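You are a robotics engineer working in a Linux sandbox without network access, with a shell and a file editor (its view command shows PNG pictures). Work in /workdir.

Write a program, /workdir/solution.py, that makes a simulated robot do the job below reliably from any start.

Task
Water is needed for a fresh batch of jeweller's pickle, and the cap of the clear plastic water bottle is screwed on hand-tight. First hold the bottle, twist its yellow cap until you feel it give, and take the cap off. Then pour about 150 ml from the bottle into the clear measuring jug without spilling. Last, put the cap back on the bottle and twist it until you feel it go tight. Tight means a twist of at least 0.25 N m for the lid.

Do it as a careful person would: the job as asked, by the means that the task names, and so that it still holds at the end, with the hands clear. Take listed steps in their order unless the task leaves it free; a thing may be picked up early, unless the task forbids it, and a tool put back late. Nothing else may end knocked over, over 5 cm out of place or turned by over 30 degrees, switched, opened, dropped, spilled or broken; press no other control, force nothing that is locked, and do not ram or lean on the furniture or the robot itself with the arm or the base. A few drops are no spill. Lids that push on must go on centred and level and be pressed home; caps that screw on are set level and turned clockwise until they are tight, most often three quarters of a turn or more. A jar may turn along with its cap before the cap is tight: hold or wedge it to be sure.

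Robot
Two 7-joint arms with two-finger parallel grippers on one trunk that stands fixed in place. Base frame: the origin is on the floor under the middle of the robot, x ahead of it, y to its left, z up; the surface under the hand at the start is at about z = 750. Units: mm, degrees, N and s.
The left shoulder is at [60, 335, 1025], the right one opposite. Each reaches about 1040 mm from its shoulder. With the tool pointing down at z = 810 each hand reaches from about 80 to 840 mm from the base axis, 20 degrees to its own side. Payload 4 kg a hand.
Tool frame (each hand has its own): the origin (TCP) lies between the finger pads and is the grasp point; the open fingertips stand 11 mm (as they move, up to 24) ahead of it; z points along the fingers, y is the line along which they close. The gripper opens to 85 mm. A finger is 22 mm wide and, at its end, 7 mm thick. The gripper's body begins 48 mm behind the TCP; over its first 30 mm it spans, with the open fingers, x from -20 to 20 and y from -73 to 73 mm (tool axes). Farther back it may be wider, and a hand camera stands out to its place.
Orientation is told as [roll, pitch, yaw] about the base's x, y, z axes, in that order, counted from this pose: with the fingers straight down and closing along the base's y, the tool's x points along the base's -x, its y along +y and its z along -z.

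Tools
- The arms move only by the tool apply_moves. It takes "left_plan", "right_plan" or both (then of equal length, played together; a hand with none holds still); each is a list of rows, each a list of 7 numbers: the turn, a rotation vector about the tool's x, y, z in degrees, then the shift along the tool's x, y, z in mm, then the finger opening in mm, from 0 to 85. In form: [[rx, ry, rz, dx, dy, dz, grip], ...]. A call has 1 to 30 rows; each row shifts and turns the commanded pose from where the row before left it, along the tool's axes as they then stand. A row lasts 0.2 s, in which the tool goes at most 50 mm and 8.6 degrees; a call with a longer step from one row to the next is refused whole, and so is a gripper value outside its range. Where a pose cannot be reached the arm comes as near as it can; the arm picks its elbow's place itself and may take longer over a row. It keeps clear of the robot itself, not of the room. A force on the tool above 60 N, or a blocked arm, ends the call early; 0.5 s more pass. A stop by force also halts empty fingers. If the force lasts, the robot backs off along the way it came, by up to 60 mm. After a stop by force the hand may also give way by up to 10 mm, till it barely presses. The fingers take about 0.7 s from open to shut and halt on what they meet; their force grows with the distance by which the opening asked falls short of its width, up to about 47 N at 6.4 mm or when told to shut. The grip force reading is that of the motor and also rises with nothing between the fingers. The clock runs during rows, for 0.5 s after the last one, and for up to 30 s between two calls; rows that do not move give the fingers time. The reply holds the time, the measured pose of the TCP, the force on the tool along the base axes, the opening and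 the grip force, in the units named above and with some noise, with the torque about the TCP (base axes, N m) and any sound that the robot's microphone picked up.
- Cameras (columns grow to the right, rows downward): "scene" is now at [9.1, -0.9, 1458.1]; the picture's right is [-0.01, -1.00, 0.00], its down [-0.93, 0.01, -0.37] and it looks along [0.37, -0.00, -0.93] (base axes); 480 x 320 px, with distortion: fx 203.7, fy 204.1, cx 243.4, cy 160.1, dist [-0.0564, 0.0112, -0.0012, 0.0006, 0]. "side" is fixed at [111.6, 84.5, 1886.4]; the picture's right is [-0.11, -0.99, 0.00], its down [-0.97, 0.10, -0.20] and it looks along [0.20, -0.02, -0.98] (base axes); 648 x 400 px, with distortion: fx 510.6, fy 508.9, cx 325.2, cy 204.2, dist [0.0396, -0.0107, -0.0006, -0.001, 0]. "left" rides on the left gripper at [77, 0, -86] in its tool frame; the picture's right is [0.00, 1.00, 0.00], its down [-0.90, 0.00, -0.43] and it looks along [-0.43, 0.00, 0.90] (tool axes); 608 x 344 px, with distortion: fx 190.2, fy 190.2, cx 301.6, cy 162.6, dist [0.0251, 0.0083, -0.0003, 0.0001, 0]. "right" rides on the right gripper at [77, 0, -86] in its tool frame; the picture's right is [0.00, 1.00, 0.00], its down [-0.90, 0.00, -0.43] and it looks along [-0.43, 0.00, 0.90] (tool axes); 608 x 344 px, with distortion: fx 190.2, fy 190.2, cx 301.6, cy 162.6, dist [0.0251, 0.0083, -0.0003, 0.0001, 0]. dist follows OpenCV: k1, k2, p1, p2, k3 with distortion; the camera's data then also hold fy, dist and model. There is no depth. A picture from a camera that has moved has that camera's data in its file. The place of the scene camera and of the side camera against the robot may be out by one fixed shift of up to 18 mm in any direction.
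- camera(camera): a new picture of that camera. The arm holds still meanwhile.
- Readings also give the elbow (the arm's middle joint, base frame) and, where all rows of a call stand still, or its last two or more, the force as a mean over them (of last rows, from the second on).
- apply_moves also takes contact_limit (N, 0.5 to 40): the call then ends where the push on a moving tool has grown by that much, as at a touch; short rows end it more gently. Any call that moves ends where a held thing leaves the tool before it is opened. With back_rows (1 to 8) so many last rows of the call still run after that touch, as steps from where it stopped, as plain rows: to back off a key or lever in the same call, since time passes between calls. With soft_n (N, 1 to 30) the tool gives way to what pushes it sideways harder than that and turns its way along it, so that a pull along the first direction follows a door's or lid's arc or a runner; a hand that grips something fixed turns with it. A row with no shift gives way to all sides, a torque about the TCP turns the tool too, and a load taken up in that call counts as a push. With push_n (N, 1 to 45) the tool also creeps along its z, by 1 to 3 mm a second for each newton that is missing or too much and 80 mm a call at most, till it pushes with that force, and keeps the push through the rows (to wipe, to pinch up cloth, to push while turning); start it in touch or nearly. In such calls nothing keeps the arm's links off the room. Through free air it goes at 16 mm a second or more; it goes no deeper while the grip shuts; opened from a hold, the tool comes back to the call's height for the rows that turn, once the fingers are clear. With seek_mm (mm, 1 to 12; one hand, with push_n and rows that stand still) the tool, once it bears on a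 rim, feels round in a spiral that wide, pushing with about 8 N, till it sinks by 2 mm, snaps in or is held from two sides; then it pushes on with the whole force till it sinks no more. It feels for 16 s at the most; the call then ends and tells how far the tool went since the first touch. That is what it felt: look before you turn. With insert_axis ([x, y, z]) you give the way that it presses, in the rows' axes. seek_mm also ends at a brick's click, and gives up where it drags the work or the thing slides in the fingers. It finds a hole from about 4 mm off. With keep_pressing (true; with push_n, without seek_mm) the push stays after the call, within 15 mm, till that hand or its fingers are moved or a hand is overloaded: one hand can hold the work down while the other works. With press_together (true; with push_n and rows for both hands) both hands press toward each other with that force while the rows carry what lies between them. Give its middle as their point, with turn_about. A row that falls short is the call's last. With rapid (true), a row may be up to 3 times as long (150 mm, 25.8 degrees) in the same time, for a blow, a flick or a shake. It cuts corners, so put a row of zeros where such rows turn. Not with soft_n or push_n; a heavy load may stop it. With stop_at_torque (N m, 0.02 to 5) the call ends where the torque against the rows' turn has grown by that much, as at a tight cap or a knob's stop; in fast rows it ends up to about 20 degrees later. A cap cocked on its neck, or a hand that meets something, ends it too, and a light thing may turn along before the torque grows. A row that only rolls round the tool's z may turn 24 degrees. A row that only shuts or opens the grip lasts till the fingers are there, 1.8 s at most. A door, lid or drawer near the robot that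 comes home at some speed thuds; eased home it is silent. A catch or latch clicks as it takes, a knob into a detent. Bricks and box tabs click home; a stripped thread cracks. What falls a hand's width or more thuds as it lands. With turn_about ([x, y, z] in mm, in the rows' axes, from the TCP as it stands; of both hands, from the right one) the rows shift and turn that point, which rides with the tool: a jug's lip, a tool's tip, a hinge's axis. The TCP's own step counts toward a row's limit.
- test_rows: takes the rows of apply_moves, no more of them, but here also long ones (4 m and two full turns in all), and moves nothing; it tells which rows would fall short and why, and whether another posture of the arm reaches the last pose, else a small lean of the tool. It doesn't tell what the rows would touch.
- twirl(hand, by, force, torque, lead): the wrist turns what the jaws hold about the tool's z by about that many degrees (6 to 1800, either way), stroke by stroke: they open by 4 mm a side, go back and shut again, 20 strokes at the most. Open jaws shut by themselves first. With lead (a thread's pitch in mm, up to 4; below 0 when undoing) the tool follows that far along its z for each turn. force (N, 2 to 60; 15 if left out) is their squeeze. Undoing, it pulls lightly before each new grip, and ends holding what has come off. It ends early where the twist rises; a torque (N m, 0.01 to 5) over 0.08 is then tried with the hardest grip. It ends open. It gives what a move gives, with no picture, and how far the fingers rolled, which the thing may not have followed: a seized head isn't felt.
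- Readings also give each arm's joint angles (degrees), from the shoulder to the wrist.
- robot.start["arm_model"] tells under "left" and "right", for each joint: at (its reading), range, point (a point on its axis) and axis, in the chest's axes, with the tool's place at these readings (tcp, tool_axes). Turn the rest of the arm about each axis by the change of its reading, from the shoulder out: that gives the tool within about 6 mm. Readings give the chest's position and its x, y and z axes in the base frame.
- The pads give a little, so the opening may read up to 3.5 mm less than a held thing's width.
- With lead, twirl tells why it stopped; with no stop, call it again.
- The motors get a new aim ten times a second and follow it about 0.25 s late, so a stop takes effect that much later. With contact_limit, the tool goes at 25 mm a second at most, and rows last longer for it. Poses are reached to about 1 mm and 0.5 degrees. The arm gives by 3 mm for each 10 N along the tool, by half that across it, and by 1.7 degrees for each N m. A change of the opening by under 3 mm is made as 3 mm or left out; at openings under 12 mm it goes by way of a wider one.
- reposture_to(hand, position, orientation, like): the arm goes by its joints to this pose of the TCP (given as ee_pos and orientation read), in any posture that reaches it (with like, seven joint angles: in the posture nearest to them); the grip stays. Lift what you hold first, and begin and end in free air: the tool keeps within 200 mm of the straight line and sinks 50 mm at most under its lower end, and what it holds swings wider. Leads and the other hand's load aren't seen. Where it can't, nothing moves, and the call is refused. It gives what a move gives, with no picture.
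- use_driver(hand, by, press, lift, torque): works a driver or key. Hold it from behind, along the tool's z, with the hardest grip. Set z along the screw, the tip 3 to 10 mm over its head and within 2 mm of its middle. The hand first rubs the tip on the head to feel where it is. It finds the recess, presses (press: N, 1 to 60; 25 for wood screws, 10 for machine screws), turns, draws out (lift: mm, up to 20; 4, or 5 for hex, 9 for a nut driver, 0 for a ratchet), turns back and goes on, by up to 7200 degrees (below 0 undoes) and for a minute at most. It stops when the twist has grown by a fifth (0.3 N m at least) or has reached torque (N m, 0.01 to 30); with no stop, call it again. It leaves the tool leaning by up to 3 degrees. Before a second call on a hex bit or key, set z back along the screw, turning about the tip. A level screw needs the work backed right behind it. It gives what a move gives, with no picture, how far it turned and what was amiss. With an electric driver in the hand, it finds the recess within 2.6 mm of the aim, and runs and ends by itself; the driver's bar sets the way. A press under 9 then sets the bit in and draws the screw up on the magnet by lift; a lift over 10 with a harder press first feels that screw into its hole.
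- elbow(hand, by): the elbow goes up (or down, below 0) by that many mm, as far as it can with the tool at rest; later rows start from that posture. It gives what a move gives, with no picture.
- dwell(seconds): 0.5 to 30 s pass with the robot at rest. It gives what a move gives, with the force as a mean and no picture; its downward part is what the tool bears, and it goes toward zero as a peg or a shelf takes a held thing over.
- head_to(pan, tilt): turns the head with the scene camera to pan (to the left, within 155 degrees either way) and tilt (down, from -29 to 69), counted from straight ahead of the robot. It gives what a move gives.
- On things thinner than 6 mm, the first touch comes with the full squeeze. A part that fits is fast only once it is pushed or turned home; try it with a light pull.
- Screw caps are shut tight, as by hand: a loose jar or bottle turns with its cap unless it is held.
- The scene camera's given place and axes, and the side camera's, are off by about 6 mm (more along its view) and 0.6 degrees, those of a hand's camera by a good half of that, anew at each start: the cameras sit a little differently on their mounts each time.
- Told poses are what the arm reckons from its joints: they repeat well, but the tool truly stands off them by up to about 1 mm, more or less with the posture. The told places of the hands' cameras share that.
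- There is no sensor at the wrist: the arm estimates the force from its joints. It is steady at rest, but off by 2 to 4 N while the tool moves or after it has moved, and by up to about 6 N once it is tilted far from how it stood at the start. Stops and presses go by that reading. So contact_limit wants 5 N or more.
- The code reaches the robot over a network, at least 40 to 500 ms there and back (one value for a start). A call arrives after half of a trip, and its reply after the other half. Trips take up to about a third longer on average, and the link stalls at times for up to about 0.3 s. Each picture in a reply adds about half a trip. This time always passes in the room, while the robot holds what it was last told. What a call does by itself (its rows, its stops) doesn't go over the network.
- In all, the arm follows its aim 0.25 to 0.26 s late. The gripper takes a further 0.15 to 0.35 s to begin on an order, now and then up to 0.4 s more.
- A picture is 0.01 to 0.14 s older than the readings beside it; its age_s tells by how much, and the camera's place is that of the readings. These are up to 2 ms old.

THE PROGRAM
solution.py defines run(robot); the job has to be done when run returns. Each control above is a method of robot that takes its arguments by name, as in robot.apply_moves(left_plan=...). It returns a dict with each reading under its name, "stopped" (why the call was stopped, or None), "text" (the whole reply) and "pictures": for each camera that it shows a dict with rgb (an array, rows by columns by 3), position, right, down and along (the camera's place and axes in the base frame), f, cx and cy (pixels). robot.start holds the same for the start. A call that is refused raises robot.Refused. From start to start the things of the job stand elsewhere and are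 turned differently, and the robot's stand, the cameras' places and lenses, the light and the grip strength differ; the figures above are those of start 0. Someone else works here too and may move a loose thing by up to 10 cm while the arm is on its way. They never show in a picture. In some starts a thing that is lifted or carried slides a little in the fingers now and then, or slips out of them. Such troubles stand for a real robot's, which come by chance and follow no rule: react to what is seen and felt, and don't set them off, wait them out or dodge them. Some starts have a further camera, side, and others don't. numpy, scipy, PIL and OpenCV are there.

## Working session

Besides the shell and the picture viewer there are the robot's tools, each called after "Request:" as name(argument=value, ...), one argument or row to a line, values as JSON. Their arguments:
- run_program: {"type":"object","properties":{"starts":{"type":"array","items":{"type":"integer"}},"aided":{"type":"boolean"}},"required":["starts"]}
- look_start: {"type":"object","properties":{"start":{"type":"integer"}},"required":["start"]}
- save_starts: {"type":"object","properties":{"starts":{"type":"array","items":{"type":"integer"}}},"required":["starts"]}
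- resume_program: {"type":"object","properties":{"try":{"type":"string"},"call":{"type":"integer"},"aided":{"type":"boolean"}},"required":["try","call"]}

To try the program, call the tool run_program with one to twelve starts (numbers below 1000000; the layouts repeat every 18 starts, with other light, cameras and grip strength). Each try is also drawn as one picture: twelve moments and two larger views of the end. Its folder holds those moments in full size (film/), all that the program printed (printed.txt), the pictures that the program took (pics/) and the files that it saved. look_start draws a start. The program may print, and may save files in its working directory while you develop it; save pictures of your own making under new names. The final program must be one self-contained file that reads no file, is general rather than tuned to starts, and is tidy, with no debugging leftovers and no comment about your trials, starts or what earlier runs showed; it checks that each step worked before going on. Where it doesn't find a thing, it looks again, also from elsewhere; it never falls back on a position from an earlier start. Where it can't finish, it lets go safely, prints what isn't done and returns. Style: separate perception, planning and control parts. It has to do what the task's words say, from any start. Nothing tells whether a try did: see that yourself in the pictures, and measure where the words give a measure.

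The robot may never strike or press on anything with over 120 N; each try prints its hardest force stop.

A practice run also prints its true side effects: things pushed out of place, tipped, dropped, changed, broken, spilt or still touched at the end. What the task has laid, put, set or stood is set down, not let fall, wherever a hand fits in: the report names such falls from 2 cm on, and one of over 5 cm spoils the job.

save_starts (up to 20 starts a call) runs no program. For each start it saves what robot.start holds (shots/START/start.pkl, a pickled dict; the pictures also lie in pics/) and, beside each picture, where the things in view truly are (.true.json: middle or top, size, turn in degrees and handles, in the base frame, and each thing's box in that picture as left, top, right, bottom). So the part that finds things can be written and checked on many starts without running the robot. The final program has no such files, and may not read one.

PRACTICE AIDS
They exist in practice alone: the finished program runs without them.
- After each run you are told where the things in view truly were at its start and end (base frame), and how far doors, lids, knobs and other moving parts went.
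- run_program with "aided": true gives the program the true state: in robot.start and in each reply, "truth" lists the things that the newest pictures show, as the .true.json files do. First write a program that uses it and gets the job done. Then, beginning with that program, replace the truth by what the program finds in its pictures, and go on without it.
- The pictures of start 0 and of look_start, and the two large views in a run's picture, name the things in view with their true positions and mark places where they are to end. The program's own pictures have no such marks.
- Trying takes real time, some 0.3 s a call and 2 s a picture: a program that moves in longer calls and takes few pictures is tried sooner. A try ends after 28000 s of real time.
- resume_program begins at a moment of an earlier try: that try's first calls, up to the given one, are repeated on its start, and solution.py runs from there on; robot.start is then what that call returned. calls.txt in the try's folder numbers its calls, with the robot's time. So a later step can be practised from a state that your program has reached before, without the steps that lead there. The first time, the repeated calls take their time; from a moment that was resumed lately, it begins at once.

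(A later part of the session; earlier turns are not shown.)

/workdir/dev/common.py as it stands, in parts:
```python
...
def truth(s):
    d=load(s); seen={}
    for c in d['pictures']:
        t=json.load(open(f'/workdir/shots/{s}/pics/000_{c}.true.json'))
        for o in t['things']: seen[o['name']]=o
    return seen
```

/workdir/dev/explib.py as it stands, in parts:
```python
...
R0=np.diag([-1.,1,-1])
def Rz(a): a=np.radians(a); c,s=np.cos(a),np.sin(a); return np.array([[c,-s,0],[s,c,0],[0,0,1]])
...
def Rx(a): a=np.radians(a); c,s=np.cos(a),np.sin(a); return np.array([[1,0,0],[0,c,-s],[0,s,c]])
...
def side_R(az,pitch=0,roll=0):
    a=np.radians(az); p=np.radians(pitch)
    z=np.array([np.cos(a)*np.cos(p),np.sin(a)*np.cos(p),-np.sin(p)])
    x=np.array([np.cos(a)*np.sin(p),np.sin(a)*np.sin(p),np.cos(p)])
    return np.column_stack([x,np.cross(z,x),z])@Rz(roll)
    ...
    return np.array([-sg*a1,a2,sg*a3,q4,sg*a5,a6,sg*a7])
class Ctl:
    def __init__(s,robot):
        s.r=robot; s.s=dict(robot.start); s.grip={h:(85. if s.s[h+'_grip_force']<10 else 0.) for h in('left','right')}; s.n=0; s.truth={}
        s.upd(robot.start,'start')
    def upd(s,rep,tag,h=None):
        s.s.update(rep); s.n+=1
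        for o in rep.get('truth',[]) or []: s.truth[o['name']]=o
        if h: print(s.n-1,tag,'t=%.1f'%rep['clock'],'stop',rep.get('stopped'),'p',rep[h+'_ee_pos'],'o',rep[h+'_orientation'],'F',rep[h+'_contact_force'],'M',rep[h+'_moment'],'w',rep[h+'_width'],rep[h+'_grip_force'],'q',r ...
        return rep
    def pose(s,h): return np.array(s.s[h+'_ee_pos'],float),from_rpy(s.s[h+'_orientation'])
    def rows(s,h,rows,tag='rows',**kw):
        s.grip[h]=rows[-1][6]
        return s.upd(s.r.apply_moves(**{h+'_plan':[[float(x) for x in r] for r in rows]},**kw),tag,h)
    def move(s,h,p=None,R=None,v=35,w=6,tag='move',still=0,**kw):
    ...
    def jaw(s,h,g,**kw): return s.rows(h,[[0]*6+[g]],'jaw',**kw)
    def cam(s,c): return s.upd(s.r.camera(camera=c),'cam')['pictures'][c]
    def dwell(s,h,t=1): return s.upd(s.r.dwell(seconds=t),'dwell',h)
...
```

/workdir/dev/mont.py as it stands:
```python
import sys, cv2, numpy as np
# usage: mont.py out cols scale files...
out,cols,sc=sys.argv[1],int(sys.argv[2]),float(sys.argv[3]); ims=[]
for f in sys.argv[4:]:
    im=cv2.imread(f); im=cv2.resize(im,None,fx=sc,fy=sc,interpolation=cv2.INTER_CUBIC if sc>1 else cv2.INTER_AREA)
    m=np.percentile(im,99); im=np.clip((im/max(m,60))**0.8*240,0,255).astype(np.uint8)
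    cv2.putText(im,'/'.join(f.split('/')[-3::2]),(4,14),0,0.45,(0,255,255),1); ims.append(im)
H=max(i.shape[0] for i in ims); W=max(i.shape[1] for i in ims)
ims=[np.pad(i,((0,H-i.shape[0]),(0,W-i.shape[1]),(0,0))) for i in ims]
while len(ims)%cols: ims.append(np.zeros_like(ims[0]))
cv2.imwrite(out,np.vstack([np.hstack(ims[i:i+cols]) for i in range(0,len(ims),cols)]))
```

View /workdir/dev/m0.png

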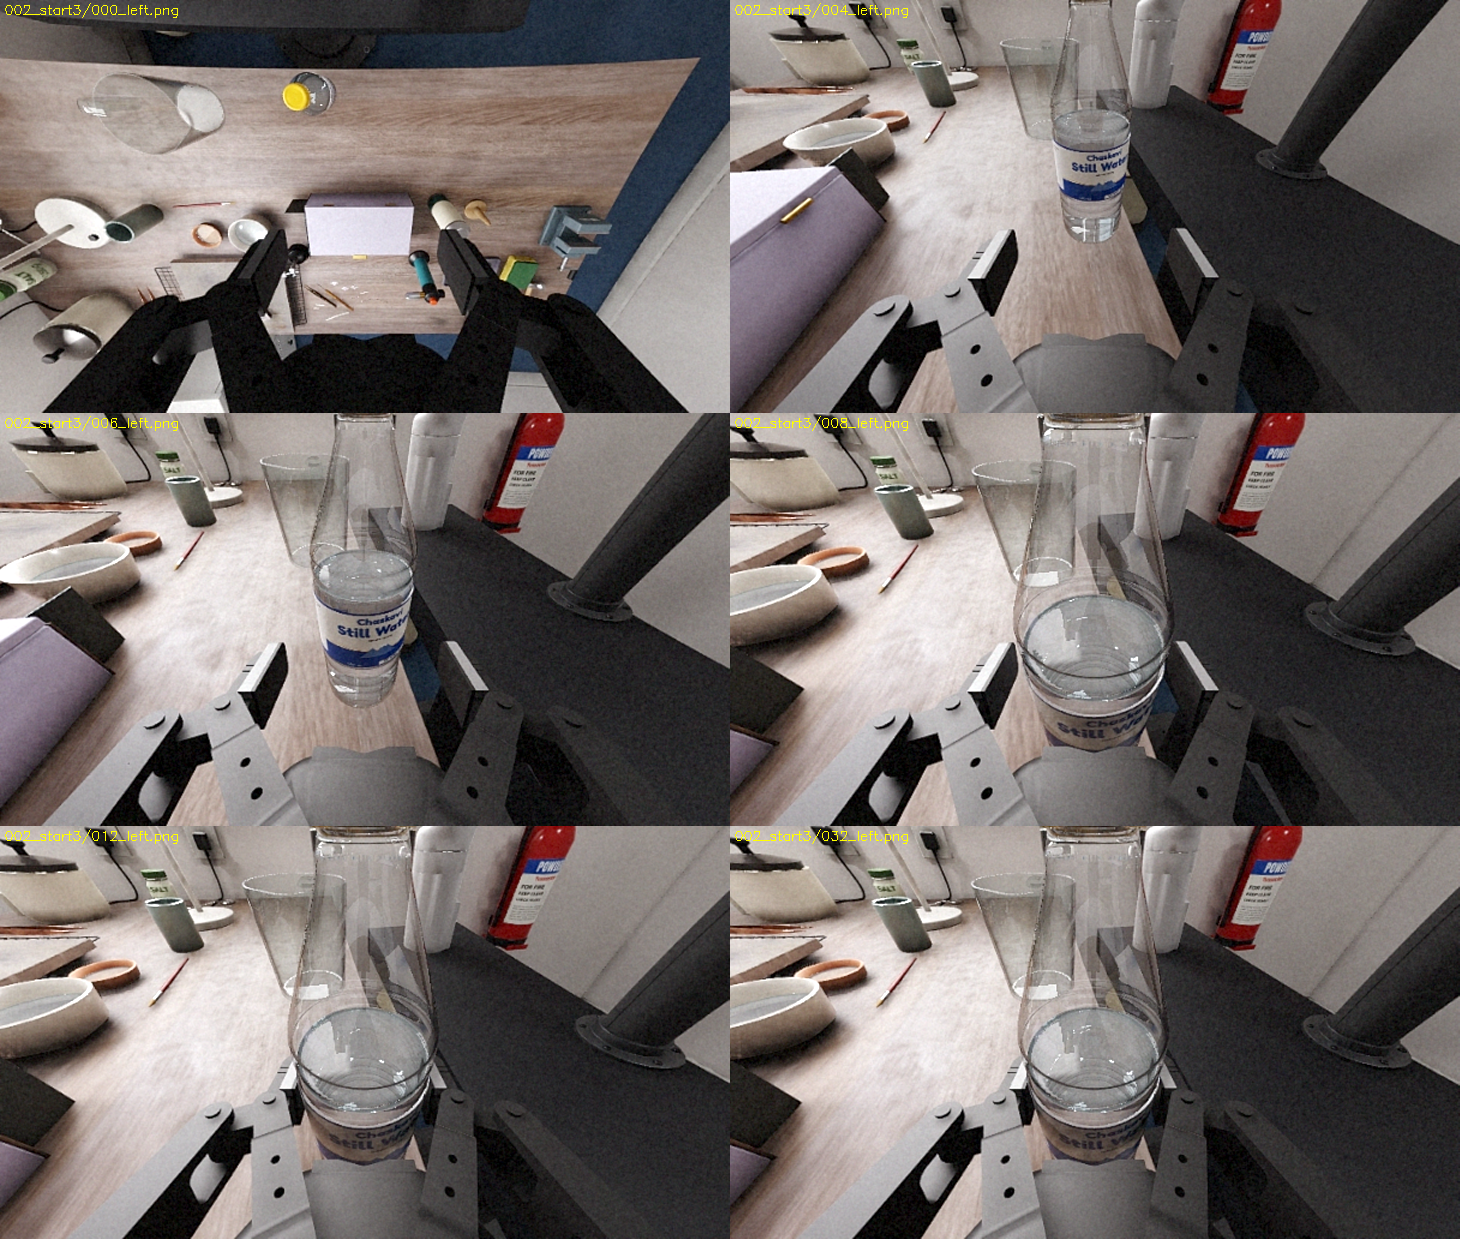

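```bash
cd /workdir/dev; P=../runs/002_start3/pics; python3 mont.py m0.png 2 1.2 $P/025_right.png $P/028_right.png $P/031_right.png $P/029_scene.png; python3 -c "
import cv2
a=cv2.imread('$P/004_left.png')[0:220,240:370]; b=cv2.imread('$P/006_left.png')[0:260,230:370]
import numpy as np
a=cv2.resize(a,None,fx=4,fy=4,interpolation=cv2.INTER_CUBIC); b=cv2.resize(b,None,fx=880/260,fy=880/260,interpolation=cv2.INTER_CUBIC)
cv2.imwrite('m1.png',np.clip(np.hstack([a,b[:880]])*1.7,0,255).astype(np.uint8))"
```

```text
(no output)
```

View /workdir/dev/m0.png

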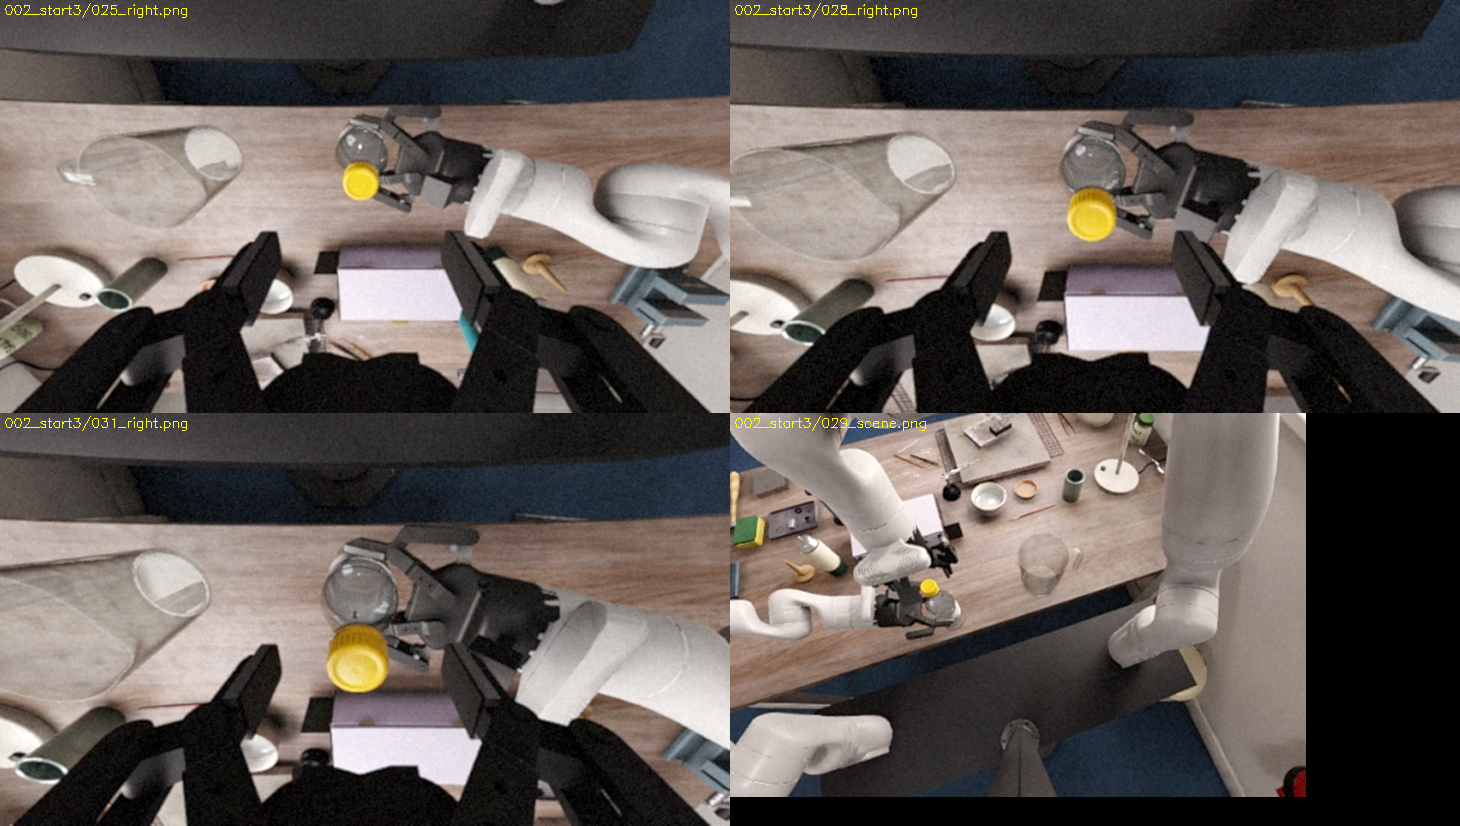

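View /workdir/dev/m1.png

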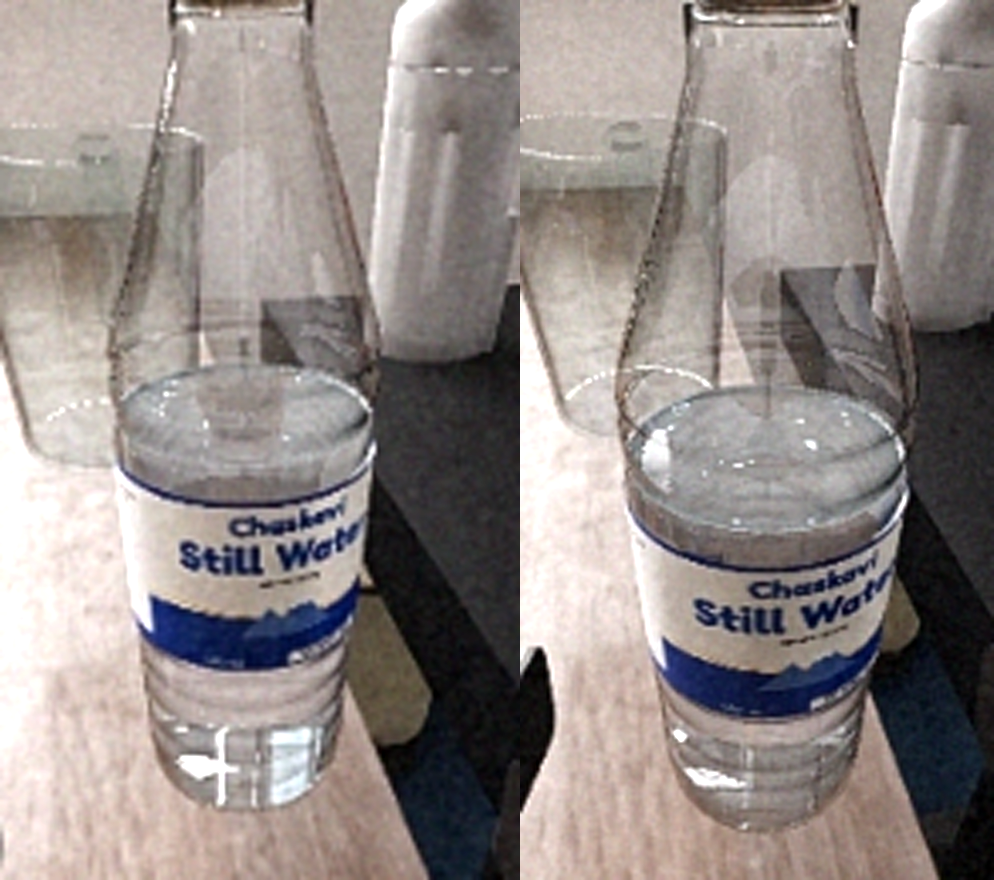

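```bash
cd /workdir/dev; cat > e2.py <<'E'
def run(robot):
    c=Ctl(robot); c.grip['left']=0
    h='right'
    def lid():
        c.cam('right'); o=c.truth['lid']; b=c.truth['water bottle']; print('   lid',o['centre'],o['yaw'],o['tilt'],'bottle',b['centre'],b['yaw'])
    b=np.array(c.s['right_ee_pos'])
    c.move(h,[274.5,75.3,976],R0@Rz(0),v=10)
    c.jaw(h,45)
    rep=c.jaw(h,0); lid()
    for i in range(6):
        rep=c.rows(h,[[0,0,-2,0,0,0,0]]*2+[[0]*7]*2)
    print(rep['text']); lid()
    for i in range(12):
        rep=c.rows(h,[[0,0,-11,0,0,-11/360*3,0]]*2+[[0]*7]*2)
        if i%3==2: lid()
    print(rep['text'])
    c.rows(h,[[0,0,0,0,0,-1,0]]*3+[[0]*7]*2); lid()
E
cat explib.py e2.py > ../solution.py
```

```text
(no output)
```

Request:
resume_program(
  try="002_start3",
  call=26,
  aided=true,
)

```text
start 3: the program ran to its end; ended at 67 s after 29 calls; force stops 0; side effects: water is still touched; water/cap is still touched; picture: runs/003_start3/film.png
truly, at the start (base frame, mm): water bottle middle [274.0, 76.0, 856.0], turned -170.0 degrees; measuring jug middle [306.0, -196.0, 822.0], turned -98.0 degrees; lid middle [274.0, 76.0, 960.0], turned -170.0 degrees; lilac case lid middle [572.0, 153.0, 822.0], turned to -0.0 degrees (shut 0.0, open 105.0); butane can middle [530.0, 353.0, 833.0], turned 90.0 degrees
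truly, at the end (base frame, mm): water bottle middle [271.0, 74.0, 857.0], turned -170.0 degrees; measuring jug middle [306.0, -196.0, 822.0], turned -98.0 degrees; lid middle [270.0, 73.0, 962.0], turned -50.0 degrees; steel heat shield middle [589.0, 5.0, 785.0], turned 90.0 degrees; lilac case lid middle [572.0, 153.0, 822.0], turned to -0.0 degrees (shut 0.0, open 105.0); lilac case middle [572.0, 153.0, 784.0], turned 90.0 degrees; butane can middle [530.0, 353.0, 833.0], turned 90.0 degrees; quench bowl middle [605.0, -125.0, 773.0], turned 90.0 degrees; flux brush middle [534.0, -239.0, 753.0], turned 94.0 degrees; third hand swivel middle [690.0, -21.0, 818.0], turned to 0.0 degrees (shut -80.0, open 80.0); third hand stand middle [690.0, -22.0, 781.0], turned 90.0 degrees
truly, parts that move: lilac case lid turns from 0 (shut) to 105 (open) degrees: -0 at the start, -0 to -0 on the way, -0 at the end; torch igniter button slides from 0 (shut) to 5 (open) mm: -0 at the start, -0 to -0 on the way, -0 at the end; third hand swivel turns from -80 (shut) to 80 (open) degrees: 0 at the start, 0 to 0 on the way, 0 at the end
 0.15] w 31.5 42.6 q [27.5, 75.4, -118.0, 88.6, 74.8, 117.4, 175.2] []
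   lid [273.0, 75.0, 961.0] -52.0 0 bottle [274.0, 75.0, 857.0] -170.0
20 rows t=59.8 stop None p [272.8, 74.4, 977.6] o [-0.8, -0.1, 119.1] F [2.0, -1.5, 6.6] M [0.33, -0.37, 0.14] w 31.5 42.4 q [27.6, 75.3, -118.1, 89.0, 74.8, 117.3, 175.3] []
21 rows t=60.6 stop None p [272.4, 73.9, 977.4] o [-1.0, -0.2, 119.4] F [3.4, 0.2, 6.1] M [0.1, -0.54, 0.09] w 31.5 42.9 q [27.5, 75.3, -118.2, 89.4, 74.9, 117.2, 175.4] []
22 rows t=61.5 stop None p [272.0, 74.2, 977.4] o [-1.1, 0.0, 119.8] F [4.4, 0.9, 5.9] M [0.15, -0.55, 0.14] w 31.5 43.0 q [27.6, 75.2, -118.1, 89.4, 74.9, 117.3, 175.6] []
   lid [272.0, 75.0, 962.0] -51.0 0 bottle [273.0, 75.0, 857.0] -170.0
24 rows t=62.6 stop None p [271.4, 73.8, 977.4] o [-1.4, 0.0, 120.1] F [4.6, 1.4, 6.9] M [0.39, -0.53, 0.21] w 31.5 43.2 q [27.6, 75.1, -118.0, 89.8, 74.9, 117.2, 175.6] []
25 rows t=63.4 stop None p [271.0, 73.6, 977.4] o [-1.5, 0.0, 120.1] F [5.6, 1.6, 6.6] M [0.41, -0.54, 0.19] w 31.5 43.1 q [27.6, 75.1, -118.0, 89.9, 74.9, 117.1, 175.5] []
26 rows t=64.4 stop None p [270.0, 72.3, 977.6] o [-1.9, -0.2, 120.5] F [6.7, 2.5, 6.1] M [0.31, -0.61, 0.05] w 31.5 42.8 q [27.7, 75.5, -118.9, 90.7, 75.3, 117.7, 175.2] []
   lid [270.0, 73.0, 962.0] -50.0 1 bottle [272.0, 74.0, 857.0] -170.0
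clock: 64.4
left_ee_pos: [272.0, 74.4, 845.2]
left_orientation: [-3.6, 74.7, 76.5]
left_contact_force: [-5.0, -5.0, 0.6]
left_moment: [0.1, -0.62, -0.02]
left_width: 58.8
left_grip_force: 41.9
left_joint angles: [-48.5, 84.5, -54.0, 136.5, -36.0, 14.6, 153.8]
left_elbow: [331.0, 649.1, 1069.9]
right_ee_pos: [270.0, 72.3, 977.6]
right_orientation: [-1.9, -0.2, 120.5]
right_contact_force: [6.7, 2.5, 6.1]
right_moment: [0.31, -0.61, 0.05]
right_width: 31.5
right_grip_force: 42.8
right_joint angles: [27.7, 75.5, -118.9, 90.7, 75.3, 117.7, 175.2]
right_elbow: [425.9, -154.9, 1134.9]
right hand out of reach, approached as far as the arm can: row 1 (row 1: joint 6, 7 at its end (1 is at the shoulder); short by 1.0 mm and 11.0 degrees)
right joints allow a turn about the tool's z of: [360.0, 0.0]
chest position: [0.1, 0.1, 1024.8]
chest axes: [[1.0, 0.0, 0.0], [0.0, 1.0, 0.0], [0.0, 0.0, 1.0]]
head pan, tilt: [-19.0, 68.8]
28 rows t=66.3 stop None p [269.7, 72.0, 977.6] o [-1.8, -0.3, 120.5] F [6.6, 3.2, 3.5] M [0.37, -0.51, -0.03] w 31.5 43.0 q [27.6, 75.6, -119.0, 90.7, 75.3, 117.6, 175.2] []
   lid [270.0, 73.0, 962.0] -50.0 1 bottle [271.0, 74.0, 857.0] -170.0
```

```bash
cd /workdir/dev; head -14 ../runs/003_start3/printed.txt | cut -c1-170; cat > e2.py <<'E'
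def run(robot):
    c=Ctl(robot); c.grip['left']=0
    h='right'
    def lid():
        c.cam('right'); o=c.truth['lid']; b=c.truth['water bottle']; print('   lid',o['centre'],o['yaw'],o['tilt'],'bottle',b['centre'],b['yaw'])
    c.move(h,[274.5,75.3,1000],R0@Rz(0),v=10)
    c.rows(h,[[0,0,20,0,0,0,45]]*14)
    c.move(h,[274.5,75.3,976],R0@Rz(280),v=10)
    rep=c.jaw(h,0); lid()
    rep=c.rows(h,[[0,0,-2,0,0,0,0]]*20,stop_at_torque=0.15); print(rep['text'][-500:])
    for i in range(4):
        rep=c.rows(h,[[0,0,-2,0,0,0,0]]*2+[[0]*7]*2)
    lid()
    for i in range(10):
        rep=c.rows(h,[[0,0,-15,0,0,-15/360*3,0]]*2+[[0]*7]*2)
        if i%3==2: lid()
    rep=c.rows(h,[[0,0,0,0,0,-1,0]]*3+[[0]*7]*2); lid()
E
cat explib.py e2.py > ../solution.py
```

```text
1 move t=37.9 stop None p [273.7, 75.4, 975.9] o [0.0, 0.0, -0.5] F [1.3, 1.6, -0.1] M [-0.08, 0.23, 0.01] w 85.2 0.0 q [53.4, 24.5, -12.7, 89.2, 5.7, 66.9, 112.3] []
2 jaw t=39.1 stop None p [273.7, 75.4, 975.9] o [0.0, 0.0, -0.5] F [1.3, 1.6, -0.1] M [-0.09, 0.24, 0.0] w 45.2 0.2 q [53.4, 24.5, -12.7, 89.2, 5.7, 66.9, 112.3] []
3 jaw t=40.9 stop None p [273.7, 75.4, 976.0] o [0.0, 0.0, -0.4] F [1.1, 1.6, 0.2] M [-0.1, 0.23, 0.01] w 31.5 42.8 q [53.4, 24.5, -12.7, 89.2, 5.7, 66.9, 112.4] []
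   lid [275.0, 75.0, 960.0] -170.0 0 bottle [274.0, 75.0, 857.0] -170.0
5 rows t=42.5 stop None p [274.2, 75.7, 976.0] o [-0.1, 0.1, 2.8] F [0.5, -0.5, -0.2] M [0.21, 0.22, -0.39] w 31.5 43.1 q [52.8, 24.8, -13.6, 88.9, 6.1, 67.2, 115.3] []
6 rows t=44.0 stop None p [274.2, 75.5, 976.0] o [-0.2, 0.0, 7.0] F [1.6, 0.4, -0.4] M [0.13, 0.32, -0.22] w 31.5 42.8 q [52.2, 24.9, -14.6, 88.9, 6.7, 67.2, 118.9] []
7 rows t=45.5 stop None p [274.1, 75.5, 976.0] o [-0.4, -0.2, 10.8] F [0.4, 0.7, -0.5] M [-0.01, 0.05, -0.11] w 31.5 43.1 q [51.8, 25.0, -15.5, 88.9, 7.4, 67.3, 122.0] []
8 rows t=46.9 stop None p [274.4, 75.2, 975.9] o [-0.2, 0.0, 15.2] F [-0.9, 1.8, 0.4] M [-0.1, -0.27, -0.16] w 31.5 43.3 q [50.8, 25.0, -16.7, 88.9, 7.7, 67.3, 126.2] []
9 rows t=48.4 stop None p [274.1, 75.3, 975.9] o [-0.1, -0.1, 19.0] F [-0.8, 0.8, 0.1] M [0.06, -0.24, -0.12] w 31.5 42.6 q [50.2, 25.1, -17.7, 89.0, 8.2, 67.2, 129.6] []
10 rows t=49.9 stop None p [274.0, 75.5, 975.9] o [-0.2, -0.1, 23.6] F [0.3, -0.4, 3.6] M [0.3, 0.04, 0.07] w 31.5 42.6 q [49.5, 25.2, -18.8, 88.9, 8.8, 67.3, 133.6] []
clock: 49.9
left_ee_pos: [274.7, 76.1, 845.3]
left_orientation: [0.2, 75.0, 80.4]
left_contact_force: [-0.5, 0.5, 1.1]
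```

Request:
resume_program(
  try="002_start3",
  call=26,
  aided=true,
)

```text
start 3: the program ran to its end; ended at 72 s after 26 calls; force stops 0; side effects: water is still touched; water/cap is still touched; picture: runs/004_start3/film.png
truly, at the start (base frame, mm): water bottle middle [274.0, 76.0, 856.0], turned -170.0 degrees; measuring jug middle [306.0, -196.0, 822.0], turned -98.0 degrees; lid middle [274.0, 76.0, 960.0], turned -170.0 degrees; lilac case lid middle [572.0, 153.0, 822.0], turned to -0.0 degrees (shut 0.0, open 105.0); butane can middle [530.0, 353.0, 833.0], turned 90.0 degrees
truly, at the end (base frame, mm): water bottle middle [274.0, 75.0, 857.0], turned -170.0 degrees; measuring jug middle [306.0, -196.0, 822.0], turned -98.0 degrees; lid middle [274.0, 75.0, 965.0], turned 146.0 degrees; steel heat shield middle [589.0, 5.0, 785.0], turned 90.0 degrees; lilac case lid middle [572.0, 153.0, 822.0], turned to -0.0 degrees (shut 0.0, open 105.0); lilac case middle [572.0, 153.0, 784.0], turned 90.0 degrees; butane can middle [530.0, 353.0, 833.0], turned 90.0 degrees; quench bowl middle [605.0, -125.0, 773.0], turned 90.0 degrees; flux brush middle [534.0, -239.0, 753.0], turned 94.0 degrees; third hand swivel middle [690.0, -21.0, 818.0], turned to 0.0 degrees (shut -80.0, open 80.0); third hand stand middle [690.0, -22.0, 781.0], turned 90.0 degrees
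truly, parts that move: lilac case lid turns from 0 (shut) to 105 (open) degrees: -0 at the start, -0 to -0 on the way, -0 at the end; third hand swivel turns from -80 (shut) to 80 (open) degrees: 0 at the start, 0 to 0 on the way, 0 at the end
.3, 0.7, -0.7] M [0.15, 0.22, -0.17] w 31.2 42.9 q [101.6, 34.6, 65.0, 90.8, -31.8, 75.5, -120.2] []
10 rows t=53.8 stop None p [274.1, 75.9, 976.3] o [-0.1, 0.3, 95.9] F [1.3, 1.4, 0.1] M [-0.05, 0.19, 0.0] w 31.2 43.2 q [101.2, 34.1, 63.9, 90.8, -31.2, 75.0, -117.0] []
   lid [274.0, 75.0, 960.0] -154.0 0 bottle [274.0, 75.0, 857.0] -169.0
12 rows t=55.5 stop None p [273.4, 75.9, 976.5] o [-0.2, 0.3, 126.7] F [1.6, 0.6, 0.8] M [0.07, 0.34, 0.37] w 31.2 42.7 q [89.1, 26.8, 40.4, 90.5, -17.8, 69.3, -98.7] []
13 rows t=56.9 stop None p [273.3, 75.6, 976.8] o [-0.1, 0.3, 156.7] F [-0.8, -0.8, 2.1] M [0.03, 0.12, 0.11] w 31.2 42.6 q [73.7, 23.9, 16.7, 90.0, -6.9, 67.1, -79.0] []
14 rows t=58.4 stop None p [273.6, 75.7, 977.3] o [0.2, 0.2, -173.6] F [-1.4, -0.4, 3.7] M [0.35, 0.06, 0.28] w 31.2 42.2 q [57.2, 24.1, -7.4, 89.1, 3.5, 67.1, -58.9] []
   lid [275.0, 76.0, 961.0] -64.0 0 bottle [274.0, 76.0, 857.0] -170.0
16 rows t=60.1 stop None p [273.8, 75.8, 977.7] o [0.1, -0.1, -143.6] F [0.1, -2.4, 3.7] M [0.62, 0.28, -0.03] w 31.2 42.7 q [41.8, 27.2, -30.9, 88.3, 14.7, 68.7, -38.9] []
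17 rows t=61.5 stop None p [273.8, 75.6, 978.1] o [0.1, 0.0, -113.4] F [0.8, -1.0, 4.1] M [0.37, 0.3, 0.14] w 31.2 42.5 q [28.7, 34.1, -55.1, 88.0, 28.8, 73.1, -21.1] []
18 rows t=63.0 stop None p [274.0, 75.6, 978.5] o [-0.1, -0.1, -83.4] F [0.6, -1.6, 2.7] M [0.41, 0.15, 0.23] w 31.2 42.7 q [25.1, 38.3, -64.2, 87.6, 34.9, 76.4, 3.8] []
   lid [274.0, 76.0, 962.0] 26.0 0 bottle [274.0, 76.0, 857.0] -170.0
20 rows t=64.8 stop None p [274.4, 75.6, 978.5] o [-0.2, -0.1, -53.4] F [0.1, -1.4, 3.5] M [0.04, 0.24, 0.11] w 31.2 42.5 q [22.6, 43.1, -73.1, 87.4, 41.4, 80.6, 28.2] []
21 rows t=66.3 stop None p [274.5, 75.1, 978.8] o [-0.2, 0.1, -23.3] F [0.1, -0.4, 4.8] M [0.03, 0.03, 0.18] w 31.2 42.6 q [21.1, 48.9, -82.3, 87.4, 48.3, 86.0, 52.6] []
22 rows t=67.8 stop None p [274.4, 75.8, 979.0] o [-0.3, 0.0, 6.6] F [-0.4, -0.8, 5.5] M [0.2, -0.17, 0.15] w 31.2 42.8 q [21.2, 54.1, -89.5, 87.2, 54.0, 91.5, 78.0] []
   lid [274.0, 76.0, 963.0] 116.0 0 bottle [274.0, 75.0, 857.0] -170.0
24 rows t=69.6 stop None p [274.4, 75.9, 979.0] o [-0.1, 0.0, 36.4] F [2.0, 0.6, 4.0] M [-0.11, 0.27, 0.05] w 31.2 43.2 q [21.7, 59.6, -97.0, 87.4, 59.7, 97.5, 103.3] []
25 rows t=71.3 stop None p [274.0, 75.8, 980.9] o [-0.1, 0.0, 36.3] F [1.6, 0.9, 1.3] M [0.06, 0.24, 0.13] w 31.2 42.3 q [21.7, 59.4, -97.0, 87.2, 59.6, 97.6, 103.4] []
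   lid [274.0, 75.0, 965.0] 146.0 0 bottle [274.0, 75.0, 856.0] -170.0
```

```bash
cd /workdir/runs; sed -e 's/ q \[.*, \([-0-9.]*\)\] \[\]/ q7 \1/' $(ls -d 0* | tail -1)/printed.txt | cut -c1-170
```

```text
1 move t=38.4 stop None p [273.7, 75.4, 1000.1] o [0.0, 0.0, -0.5] F [0.2, 0.0, -0.4] M [0.17, 0.23, 0.26] w 85.2 0.1 q7 112.6
2 rows t=43.5 stop None p [274.6, 75.3, 999.6] o [0.1, -0.2, 79.3] F [2.3, 0.2, -0.4] M [0.21, 0.31, 0.26] w 45.2 0.2 q7 -129.9
3 move t=44.8 stop None p [274.1, 75.8, 975.6] o [-0.2, 0.3, 80.1] F [0.7, 0.9, 0.6] M [0.16, 0.15, 0.17] w 45.2 0.1 q7 -130.1
4 jaw t=46.7 stop None p [274.0, 75.8, 976.0] o [-0.2, 0.3, 80.1] F [0.9, 0.9, 0.8] M [0.15, 0.17, 0.17] w 31.2 42.6 q7 -130.1
   lid [274.0, 75.0, 960.0] -170.0 0 bottle [274.0, 75.0, 857.0] -170.0
6 rows t=47.9 stop stopped in row 2 (right hand): the torque grew by the amount asked; the commanded pose is now the measured one p [274.2, 75.7, 976.0] o [-0.2, 0.3, 80.
force: [0.7, 0.5, 0.0]
right_moment: [0.11, 0.03, 0.1]
right_width: 31.2
right_grip_force: 43.1
right_joint angles: [102.9, 36.2, 68.3, 90.8, -34.0, 76.7, -129.9]
right_elbow: [12.0, -81.1, 1361.1]
right joints allow a turn about the tool's z of: [0.0, -360.0]
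chest position: [0.1, 0.1, 1024.8]
chest axes: [[1.0, 0.0, 0.0], [0.0, 1.0, 0.0], [0.0, 0.0, 1.0]]
head pan, tilt: [-19.0, 68.8]
stopped in row 2 (right hand): the torque grew by the amount asked; the commanded pose is now the measured one
7 rows t=49.4 stop None p [274.2, 75.6, 976.0] o [-0.2, 0.2, 83.9] F [-0.4, 0.4, -0.1] M [0.24, -0.05, -0.22] w 31.2 42.8 q7 -127.0
8 rows t=50.8 stop None p [274.3, 75.7, 976.1] o [-0.1, 0.2, 87.6] F [0.4, 0.7, -0.4] M [0.05, 0.17, -0.15] w 31.2 43.3 q7 -123.9
9 rows t=52.3 stop None p [274.2, 75.8, 976.1] o [-0.1, 0.3, 92.1] F [0.3, 0.7, -0.7] M [0.15, 0.22, -0.17] w 31.2 42.9 q7 -120.2
10 rows t=53.8 stop None p [274.1, 75.9, 976.3] o [-0.1, 0.3, 95.9] F [1.3, 1.4, 0.1] M [-0.05, 0.19, 0.0] w 31.2 43.2 q7 -117.0
   lid [274.0, 75.0, 960.0] -154.0 0 bottle [274.0, 75.0, 857.0] -169.0
12 rows t=55.5 stop None p [273.4, 75.9, 976.5] o [-0.2, 0.3, 126.7] F [1.6, 0.6, 0.8] M [0.07, 0.34, 0.37] w 31.2 42.7 q7 -98.7
13 rows t=56.9 stop None p [273.3, 75.6, 976.8] o [-0.1, 0.3, 156.7] F [-0.8, -0.8, 2.1] M [0.03, 0.12, 0.11] w 31.2 42.6 q7 -79.0
14 rows t=58.4 stop None p [273.6, 75.7, 977.3] o [0.2, 0.2, -173.6] F [-1.4, -0.4, 3.7] M [0.35, 0.06, 0.28] w 31.2 42.2 q7 -58.9
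   lid [275.0, 76.0, 961.0] -64.0 0 bottle [274.0, 76.0, 857.0] -170.0
16 rows t=60.1 stop None p [273.8, 75.8, 977.7] o [0.1, -0.1, -143.6] F [0.1, -2.4, 3.7] M [0.62, 0.28, -0.03] w 31.2 42.7 q7 -38.9
17 rows t=61.5 stop None p [273.8, 75.6, 978.1] o [0.1, 0.0, -113.4] F [0.8, -1.0, 4.1] M [0.37, 0.3, 0.14] w 31.2 42.5 q7 -21.1
18 rows t=63.0 stop None p [274.0, 75.6, 978.5] o [-0.1, -0.1, -83.4] F [0.6, -1.6, 2.7] M [0.41, 0.15, 0.23] w 31.2 42.7 q7 3.8
   lid [274.0, 76.0, 962.0] 26.0 0 bottle [274.0, 76.0, 857.0] -170.0
20 rows t=64.8 stop None p [274.4, 75.6, 978.5] o [-0.2, -0.1, -53.4] F [0.1, -1.4, 3.5] M [0.04, 0.24, 0.11] w 31.2 42.5 q7 28.2
21 rows t=66.3 stop None p [274.5, 75.1, 978.8] o [-0.2, 0.1, -23.3] F [0.1, -0.4, 4.8] M [0.03, 0.03, 0.18] w 31.2 42.6 q7 52.6
22 rows t=67.8 stop None p [274.4, 75.8, 979.0] o [-0.3, 0.0, 6.6] F [-0.4, -0.8, 5.5] M [0.2, -0.17, 0.15] w 31.2 42.8 q7 78.0
   lid [274.0, 76.0, 963.0] 116.0 0 bottle [274.0, 75.0, 857.0] -170.0
24 rows t=69.6 stop None p [274.4, 75.9, 979.0] o [-0.1, 0.0, 36.4] F [2.0, 0.6, 4.0] M [-0.11, 0.27, 0.05] w 31.2 43.2 q7 103.3
25 rows t=71.3 stop None p [274.0, 75.8, 980.9] o [-0.1, 0.0, 36.3] F [1.6, 0.9, 1.3] M [0.06, 0.24, 0.13] w 31.2 42.3 q7 103.4
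   lid [274.0, 75.0, 965.0] 146.0 0 bottle [274.0, 75.0, 856.0] -170.0
```

```bash
cd /workdir/dev; tail -2 ../runs/004_start3/calls.txt; python3 - <<'E'
s=open('explib.py').read()
s=s.replace("""print(s.n-1,tag,'t=%.1f'%rep['clock'],'stop',rep.get('stopped'),'p',rep[h+'_ee_pos'],'o',rep[h+'_orientation'],'F',rep[h+'_contact_force'],'M',rep[h+'_moment'],'w',rep[h+'_width'],rep[h+'_grip_force'],'q',rep[h+'_joint angles'],list(rep.get('pictures',{})))""",
"""
            f=lambda v:' '.join('%g'%x for x in v); o='left' if h=='right' else 'right'
            print(s.n-1,tag,'t=%.0f'%rep['clock'],'p',f(rep[h+'_ee_pos']),'o',f(rep[h+'_orientation']),'F',f(rep[h+'_contact_force']),'M',f(rep[h+'_moment']),'w',rep[h+'_width'],*(['q',f(np.round(rep[h+'_joint angles']))] if s.showq else ['|',f(rep[o+'_contact_force']),'M',f(rep[o+'_moment'])]))
            ex=[l for l in rep['text'].split('\\n') if l.split(':')[0] not in rep and 'joints allow' not in l]
            if ex or rep.get('stopped'): print('    >>',ex or rep.get('stopped'))""")
s=s.replace("class Ctl:\n","class Ctl:\n    showq=False\n")
open('explib.py','w').write(s)
E
cat > e3.py <<'E'
def run(robot):
    c=Ctl(robot); c.grip['left']=0
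    h='right'
    def lid():
        c.cam('right'); o=c.truth['lid']; b=c.truth['water bottle']; print('   lid',o['centre'],o['yaw'],o['tilt'],'bottle',b['centre'],b['yaw'])
    p,R=c.pose(h)
    c.move(h,p+[0,0,40],v=5); lid(); c.cam('left'); 
    c.move(h,p+[0,0,4],v=10); 
    c.move(h,p+[0,0,-6],v=1,contact_limit=6); lid()
    c.rows(h,[[0]*7]*4,push_n=5); lid()
    for i in range(9):
        c.rows(h,[[0,0,15,0,0,15/360*3,0]]*2+[[0]*7]*2)
        if i%3==2: lid()
    for i in range(14):
        c.rows(h,[[0,0,4,0,0,4/360*3,0]]*1+[[0]*7]*2)
        if i%2==1: lid()
E
cat explib.py e3.py > ../solution.py
```

```text
51 71.3 s apply_moves
52 71.4 s camera
```

Request:
resume_program(
  try="004_start3",
  call=52,
  aided=true,
)

```text
start 3: the program ran to its end; ended at 114 s after 41 calls; force stops 0; side effects: water is still touched; water/cap is still touched; picture: runs/005_start3/film.png
truly, at the start (base frame, mm): water bottle middle [274.0, 76.0, 856.0], turned -170.0 degrees; measuring jug middle [306.0, -196.0, 822.0], turned -98.0 degrees; lid middle [274.0, 76.0, 960.0], turned -170.0 degrees; lilac case lid middle [572.0, 153.0, 822.0], turned to -0.0 degrees (shut 0.0, open 105.0); butane can middle [530.0, 353.0, 833.0], turned 90.0 degrees
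truly, at the end (base frame, mm): water bottle middle [274.0, 76.0, 857.0], turned -177.0 degrees; measuring jug middle [306.0, -196.0, 822.0], turned -98.0 degrees; lid middle [274.0, 76.0, 960.0], turned -133.0 degrees; steel heat shield middle [589.0, 5.0, 785.0], turned 90.0 degrees; lilac case lid middle [572.0, 153.0, 822.0], turned to -0.0 degrees (shut 0.0, open 105.0); lilac case middle [572.0, 153.0, 784.0], turned 90.0 degrees; butane can middle [530.0, 353.0, 833.0], turned 90.0 degrees; quench bowl middle [605.0, -125.0, 773.0], turned 90.0 degrees; flux brush middle [534.0, -239.0, 753.0], turned 94.0 degrees; third hand swivel middle [690.0, -21.0, 818.0], turned to 0.0 degrees (shut -80.0, open 80.0); third hand stand middle [690.0, -22.0, 781.0], turned 90.0 degrees
truly, parts that move: lilac case lid turns from 0 (shut) to 105 (open) degrees: -0 at the start, -0 to -0 on the way, -0 at the end; third hand swivel turns from -80 (shut) to 80 (open) degrees: 0 at the start, 0 to 0 on the way, 0 at the end
4 3.2 M 0.44 0.07 0.13 w 31.2 | 1.1 -1.5 0.9 M -0.13 -0.07 -0.11
18 rows t=93 p 274.3 75.2 976.4 o 0 -0.1 156.8 F -1.6 2 2.9 M 0.3 0.06 0.15 w 31.2 | 2 -1.7 2.5 M 0.04 0.05 -0.05
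19 rows t=94 p 274.1 75.4 976 o 0 0 127.5 F -1.3 1 -0.8 M 0.13 0.26 0.57 w 31.2 | 2 -0.8 0.9 M -0.09 0.06 -0.46
   lid [275.0, 75.0, 960.0] -123.0 0 bottle [274.0, 75.0, 857.0] -171.0
21 rows t=96 p 273.9 75.4 976 o 0 0 123.7 F -1.7 0.4 0 M 0.4 0.12 0.93 w 31.2 | 1.9 -1 1.1 M -0.04 0.08 -0.65
22 rows t=97 p 273.9 75.7 976.1 o 0 0 119.8 F -0.9 2.3 -1 M 0.19 0.2 0.89 w 31.2 | 1.1 -2.6 1.1 M 0.08 0.02 -0.87
   lid [274.0, 75.0, 960.0] -130.0 0 bottle [274.0, 76.0, 857.0] -175.0
24 rows t=99 p 274.2 75 976.1 o 0 0.3 116 F 0.1 1.9 1.1 M -0.05 0.08 1.12 w 31.5 | 2.4 -1.7 1.2 M 0.15 0.08 -1.21
25 rows t=100 p 274.4 75.3 976 o 0.1 0.4 111.2 F -0.1 -1.5 0.2 M 0.21 0.16 1.14 w 31.5 | 1.2 -0.3 0.4 M 0 0 -1.15
   lid [274.0, 76.0, 960.0] -132.0 0 bottle [274.0, 76.0, 857.0] -176.0
27 rows t=101 p 274 75.3 976 o 0.1 0.4 106.6 F 0.6 0.2 0.7 M 0.25 0.19 1.05 w 31.2 | 0.5 -0.8 0.3 M 0.03 0 -1.08
28 rows t=103 p 273.8 75.4 976 o 0.1 0.5 102.3 F 0.7 1.5 0.6 M 0.08 0.21 0.92 w 31.2 | -0.2 -1.3 0.3 M 0.04 -0.04 -0.98
   lid [274.0, 76.0, 960.0] -131.0 0 bottle [274.0, 76.0, 857.0] -175.0
30 rows t=104 p 273.9 75.2 976.1 o -0.1 0.3 98.8 F 1.3 0.5 -0.8 M 0.04 0.16 1.17 w 31.2 | 0.2 -0.7 0.8 M 0.05 -0.05 -1.07
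31 rows t=105 p 273.9 75.2 976.1 o 0 0.4 94.8 F -0.5 -0.2 1 M 0.17 0.19 1.27 w 31.2 | 0.6 -0.5 0.7 M 0.09 0 -1.31
   lid [274.0, 76.0, 960.0] -132.0 0 bottle [274.0, 76.0, 857.0] -176.0
33 rows t=107 p 273.5 74.7 976 o -0.2 0.7 90.5 F -0.2 -1 1 M 0.32 0.2 1.28 w 31.5 | 0.2 -1.1 0.7 M 0.08 -0.03 -1.23
34 rows t=108 p 273.9 75.1 976 o -0.1 0.4 86.3 F 0.1 0.3 1.6 M -0.1 0.23 0.97 w 31.5 | 1.1 -0.4 0.5 M -0.08 0.07 -1.15
   lid [274.0, 77.0, 960.0] -132.0 0 bottle [274.0, 76.0, 857.0] -176.0
36 rows t=110 p 274.2 74.6 976.2 o -0.2 0.3 82.3 F -0.8 0 1.4 M 0.19 0.32 0.81 w 31.5 | 2.3 -2.1 1.2 M 0.06 0.18 -1.16
37 rows t=111 p 274 74.4 976.3 o -0.3 0.4 78 F -1.1 -0.6 -0.4 M 0.28 -0.14 0.99 w 31.2 | 1.5 -1.7 1.7 M 0.05 0.09 -0.94
   lid [275.0, 77.0, 960.0] -131.0 1 bottle [274.0, 76.0, 857.0] -176.0
39 rows t=112 p 273.9 74.7 976.3 o -0.3 0.3 74.4 F -1.9 0.1 -0.1 M -0.02 0.13 1.1 w 30.8 | 2 -0.4 1.6 M 0.1 0.15 -1.16
40 rows t=114 p 273.3 75.1 976 o -0.3 0.2 70.7 F -1.2 0.3 -0.4 M 0.14 0.29 1.3 w 31.2 | 1.5 -0.7 1.2 M 0.16 0.08 -1.36
   lid [274.0, 76.0, 960.0] -133.0 0 bottle [274.0, 76.0, 857.0] -177.0
```

```bash
cd /workdir/runs; head -24 $(ls -d 0* | tail -1)/printed.txt | cut -c1-170
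```

```text
1 move t=74 p 273.5 76 1020.8 o -0.2 0 36.4 F 0.5 -0.2 -0.2 M 0.25 -0.04 0.06 w 31.2 | -1.6 -0.7 1.2 M -0.17 -0.11 0.18
   lid [273.0, 76.0, 1005.0] 146.0 0 bottle [274.0, 75.0, 857.0] -170.0
4 move t=76 p 274.2 75.1 984.8 o -0.1 0.1 36.3 F 0.9 0.5 0.6 M 0.27 0.31 0.07 w 31.2 | -1.5 -1 1.2 M -0.2 -0.13 0.16
5 move t=78 p 274.4 75.5 979.3 o -0.2 0.1 36.4 F 0.8 0.8 1.6 M 0.1 0.13 0.2 w 31.2 | -2.4 0.1 0.9 M -0.17 -0.11 0.22
    >> stopped in row 10 (right hand): the force on the tool changed by as much as was asked; the commanded pose now lies on the row's line, as far along as the tool got
   lid [274.0, 75.0, 963.0] 146.0 0 bottle [274.0, 75.0, 857.0] -170.0
7 rows t=80 p 274.4 75.6 979.3 o -0.2 0.1 36.3 F 0.9 0.7 5.4 M -0.01 0.09 0.18 w 31.2 | -2.2 0.4 0.6 M -0.12 -0.14 0.16
   lid [274.0, 75.0, 963.0] 146.0 0 bottle [274.0, 75.0, 856.0] -170.0
9 rows t=82 p 274.3 75.4 978.9 o -0.3 0 6.3 F 1.4 0.3 5.5 M 0.05 0.35 0.18 w 31.2 | -1.6 -0.6 0.3 M -0.25 -0.07 0.02
10 rows t=83 p 274.6 75.2 978.4 o -0.3 0 -23.6 F -0.7 -0.4 2.1 M 0.49 0.04 0.12 w 31.2 | -1.4 -1.2 0.2 M -0.25 -0.06 0.04
11 rows t=85 p 274.6 75.3 978.1 o -0.3 0 -53.7 F -1 -0.7 3.7 M 0.13 0.22 0.15 w 31.2 | -0.4 -0.1 0.3 M -0.3 -0.05 0.01
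   lid [274.0, 76.0, 962.0] 56.0 0 bottle [274.0, 75.0, 857.0] -170.0
13 rows t=86 p 274 75.1 977.8 o -0.1 -0.1 -83.5 F -0.9 -1.6 3 M 0.48 0.29 0.07 w 31.2 | 0 0.1 -0.1 M -0.3 -0.08 -0.03
14 rows t=88 p 273.9 75 977.5 o -0.1 0 -113.3 F -0.4 0.5 2.8 M 0.2 0.4 0.34 w 31.2 | 0.1 -0.4 0.3 M -0.27 -0.06 -0.05
15 rows t=89 p 273.7 75.3 976.9 o 0 -0.1 -143.3 F -1.4 0.8 3.1 M 0.26 0.19 0.24 w 31.2 | 0.3 -0.7 0.8 M -0.23 -0.09 0
   lid [275.0, 76.0, 961.0] -34.0 0 bottle [274.0, 75.0, 857.0] -170.0
17 rows t=91 p 273.3 75.1 976.5 o -0.1 0.1 -173.5 F -1.7 -0.4 3.2 M 0.44 0.07 0.13 w 31.2 | 1.1 -1.5 0.9 M -0.13 -0.07 -0.11
18 rows t=93 p 274.3 75.2 976.4 o 0 -0.1 156.8 F -1.6 2 2.9 M 0.3 0.06 0.15 w 31.2 | 2 -1.7 2.5 M 0.04 0.05 -0.05
19 rows t=94 p 274.1 75.4 976 o 0 0 127.5 F -1.3 1 -0.8 M 0.13 0.26 0.57 w 31.2 | 2 -0.8 0.9 M -0.09 0.06 -0.46
   lid [275.0, 75.0, 960.0] -123.0 0 bottle [274.0, 75.0, 857.0] -171.0
21 rows t=96 p 273.9 75.4 976 o 0 0 123.7 F -1.7 0.4 0 M 0.4 0.12 0.93 w 31.2 | 1.9 -1 1.1 M -0.04 0.08 -0.65
22 rows t=97 p 273.9 75.7 976.1 o 0 0 119.8 F -0.9 2.3 -1 M 0.19 0.2 0.89 w 31.2 | 1.1 -2.6 1.1 M 0.08 0.02 -0.87
   lid [274.0, 75.0, 960.0] -130.0 0 bottle [274.0, 76.0, 857.0] -175.0
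24 rows t=99 p 274.2 75 976.1 o 0 0.3 116 F 0.1 1.9 1.1 M -0.05 0.08 1.12 w 31.5 | 2.4 -1.7 1.2 M 0.15 0.08 -1.21
```

```bash
cd /workdir/dev; cat >> explib.py <<'E'
def vdir(a): return np.array([np.cos(np.radians(a)),np.sin(np.radians(a)),0])
def look_R(az,tilt):
    # tool leaning by tilt from straight down toward azimuth az, camera on the upper side
    return side_R(az,90-tilt)
def path(c,h,poses,tag='path',still=0,**kw):
    p0,Rc=c.pose(h); rows=[]
    for p,R in poses:
        rows.append([*Rot.from_matrix(Rc.T@R).as_rotvec(degrees=True),*(Rc.T@(p-p0)),c.grip[h]]); p0,Rc=p,R
    rows+=[[0]*6+[c.grip[h]]]*still
    for i in range(0,len(rows),30):
        rep=c.rows(h,rows[i:i+30],tag,**kw)
        if rep['stopped']: break
    return rep
E
cat > e4.py <<'E'
def run(robot):
    c=Ctl(robot); c.grip['left']=0; c.showq=True
    J=np.array([306.,-196,750])
    c.move('right',[274,76,1100])
    c.move('right',[300,-380,1050],R0)
    # look at the jug from its right, camera on the far side
    R=Rx(30)@R0@Rz(0)
    c.move('right',[330,-340,860],R); c.cam('right')
    p0,Rg=c.pose('left'); az0=np.degrees(np.arctan2(Rg[1,2],Rg[0,2]))
    c.cam('left')
    az=-100; psi=-40
    def pose(th,lip):
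        Q=Rot.from_rotvec(np.cross([0,0,1],vdir(psi))*th,degrees=True).as_matrix()
        L=np.array([0,0,963-p0[2]])+12*vdir(psi)
        return lip-Q@L, Q@Rz(az-az0)@Rg
    lip=J+[0,0,145+45]-15*vdir(psi)
    c.move('left',p0+[0,0,170],v=25)
    c.move('left',*pose(0,lip+[0,0,200]-40*vdir(psi)),v=25)
    path(c,'left',[pose(t,lip+(np.array([0,0,200])-40*vdir(psi))*(1-t/66)) for t in np.arange(3,67,3)])
    c.cam('right'); c.cam('left'); c.cam('scene'); c.showq=False
    for th in [69,72,74,76,78,80,82,84]:
        path(c,'left',[pose(th,lip)],tag='th%d'%th); c.cam('right'); c.dwell('left',3); c.cam('right'); c.cam('left')
    path(c,'left',[pose(t,lip+(np.array([0,0,200])-40*vdir(psi))*max(0,1-t/66)) for t in np.arange(81,-1,-3)])
    c.cam('right'); c.cam('left'); c.cam('scene')
E
cat explib.py e4.py > ../solution.py
```

```text
(no output)
```

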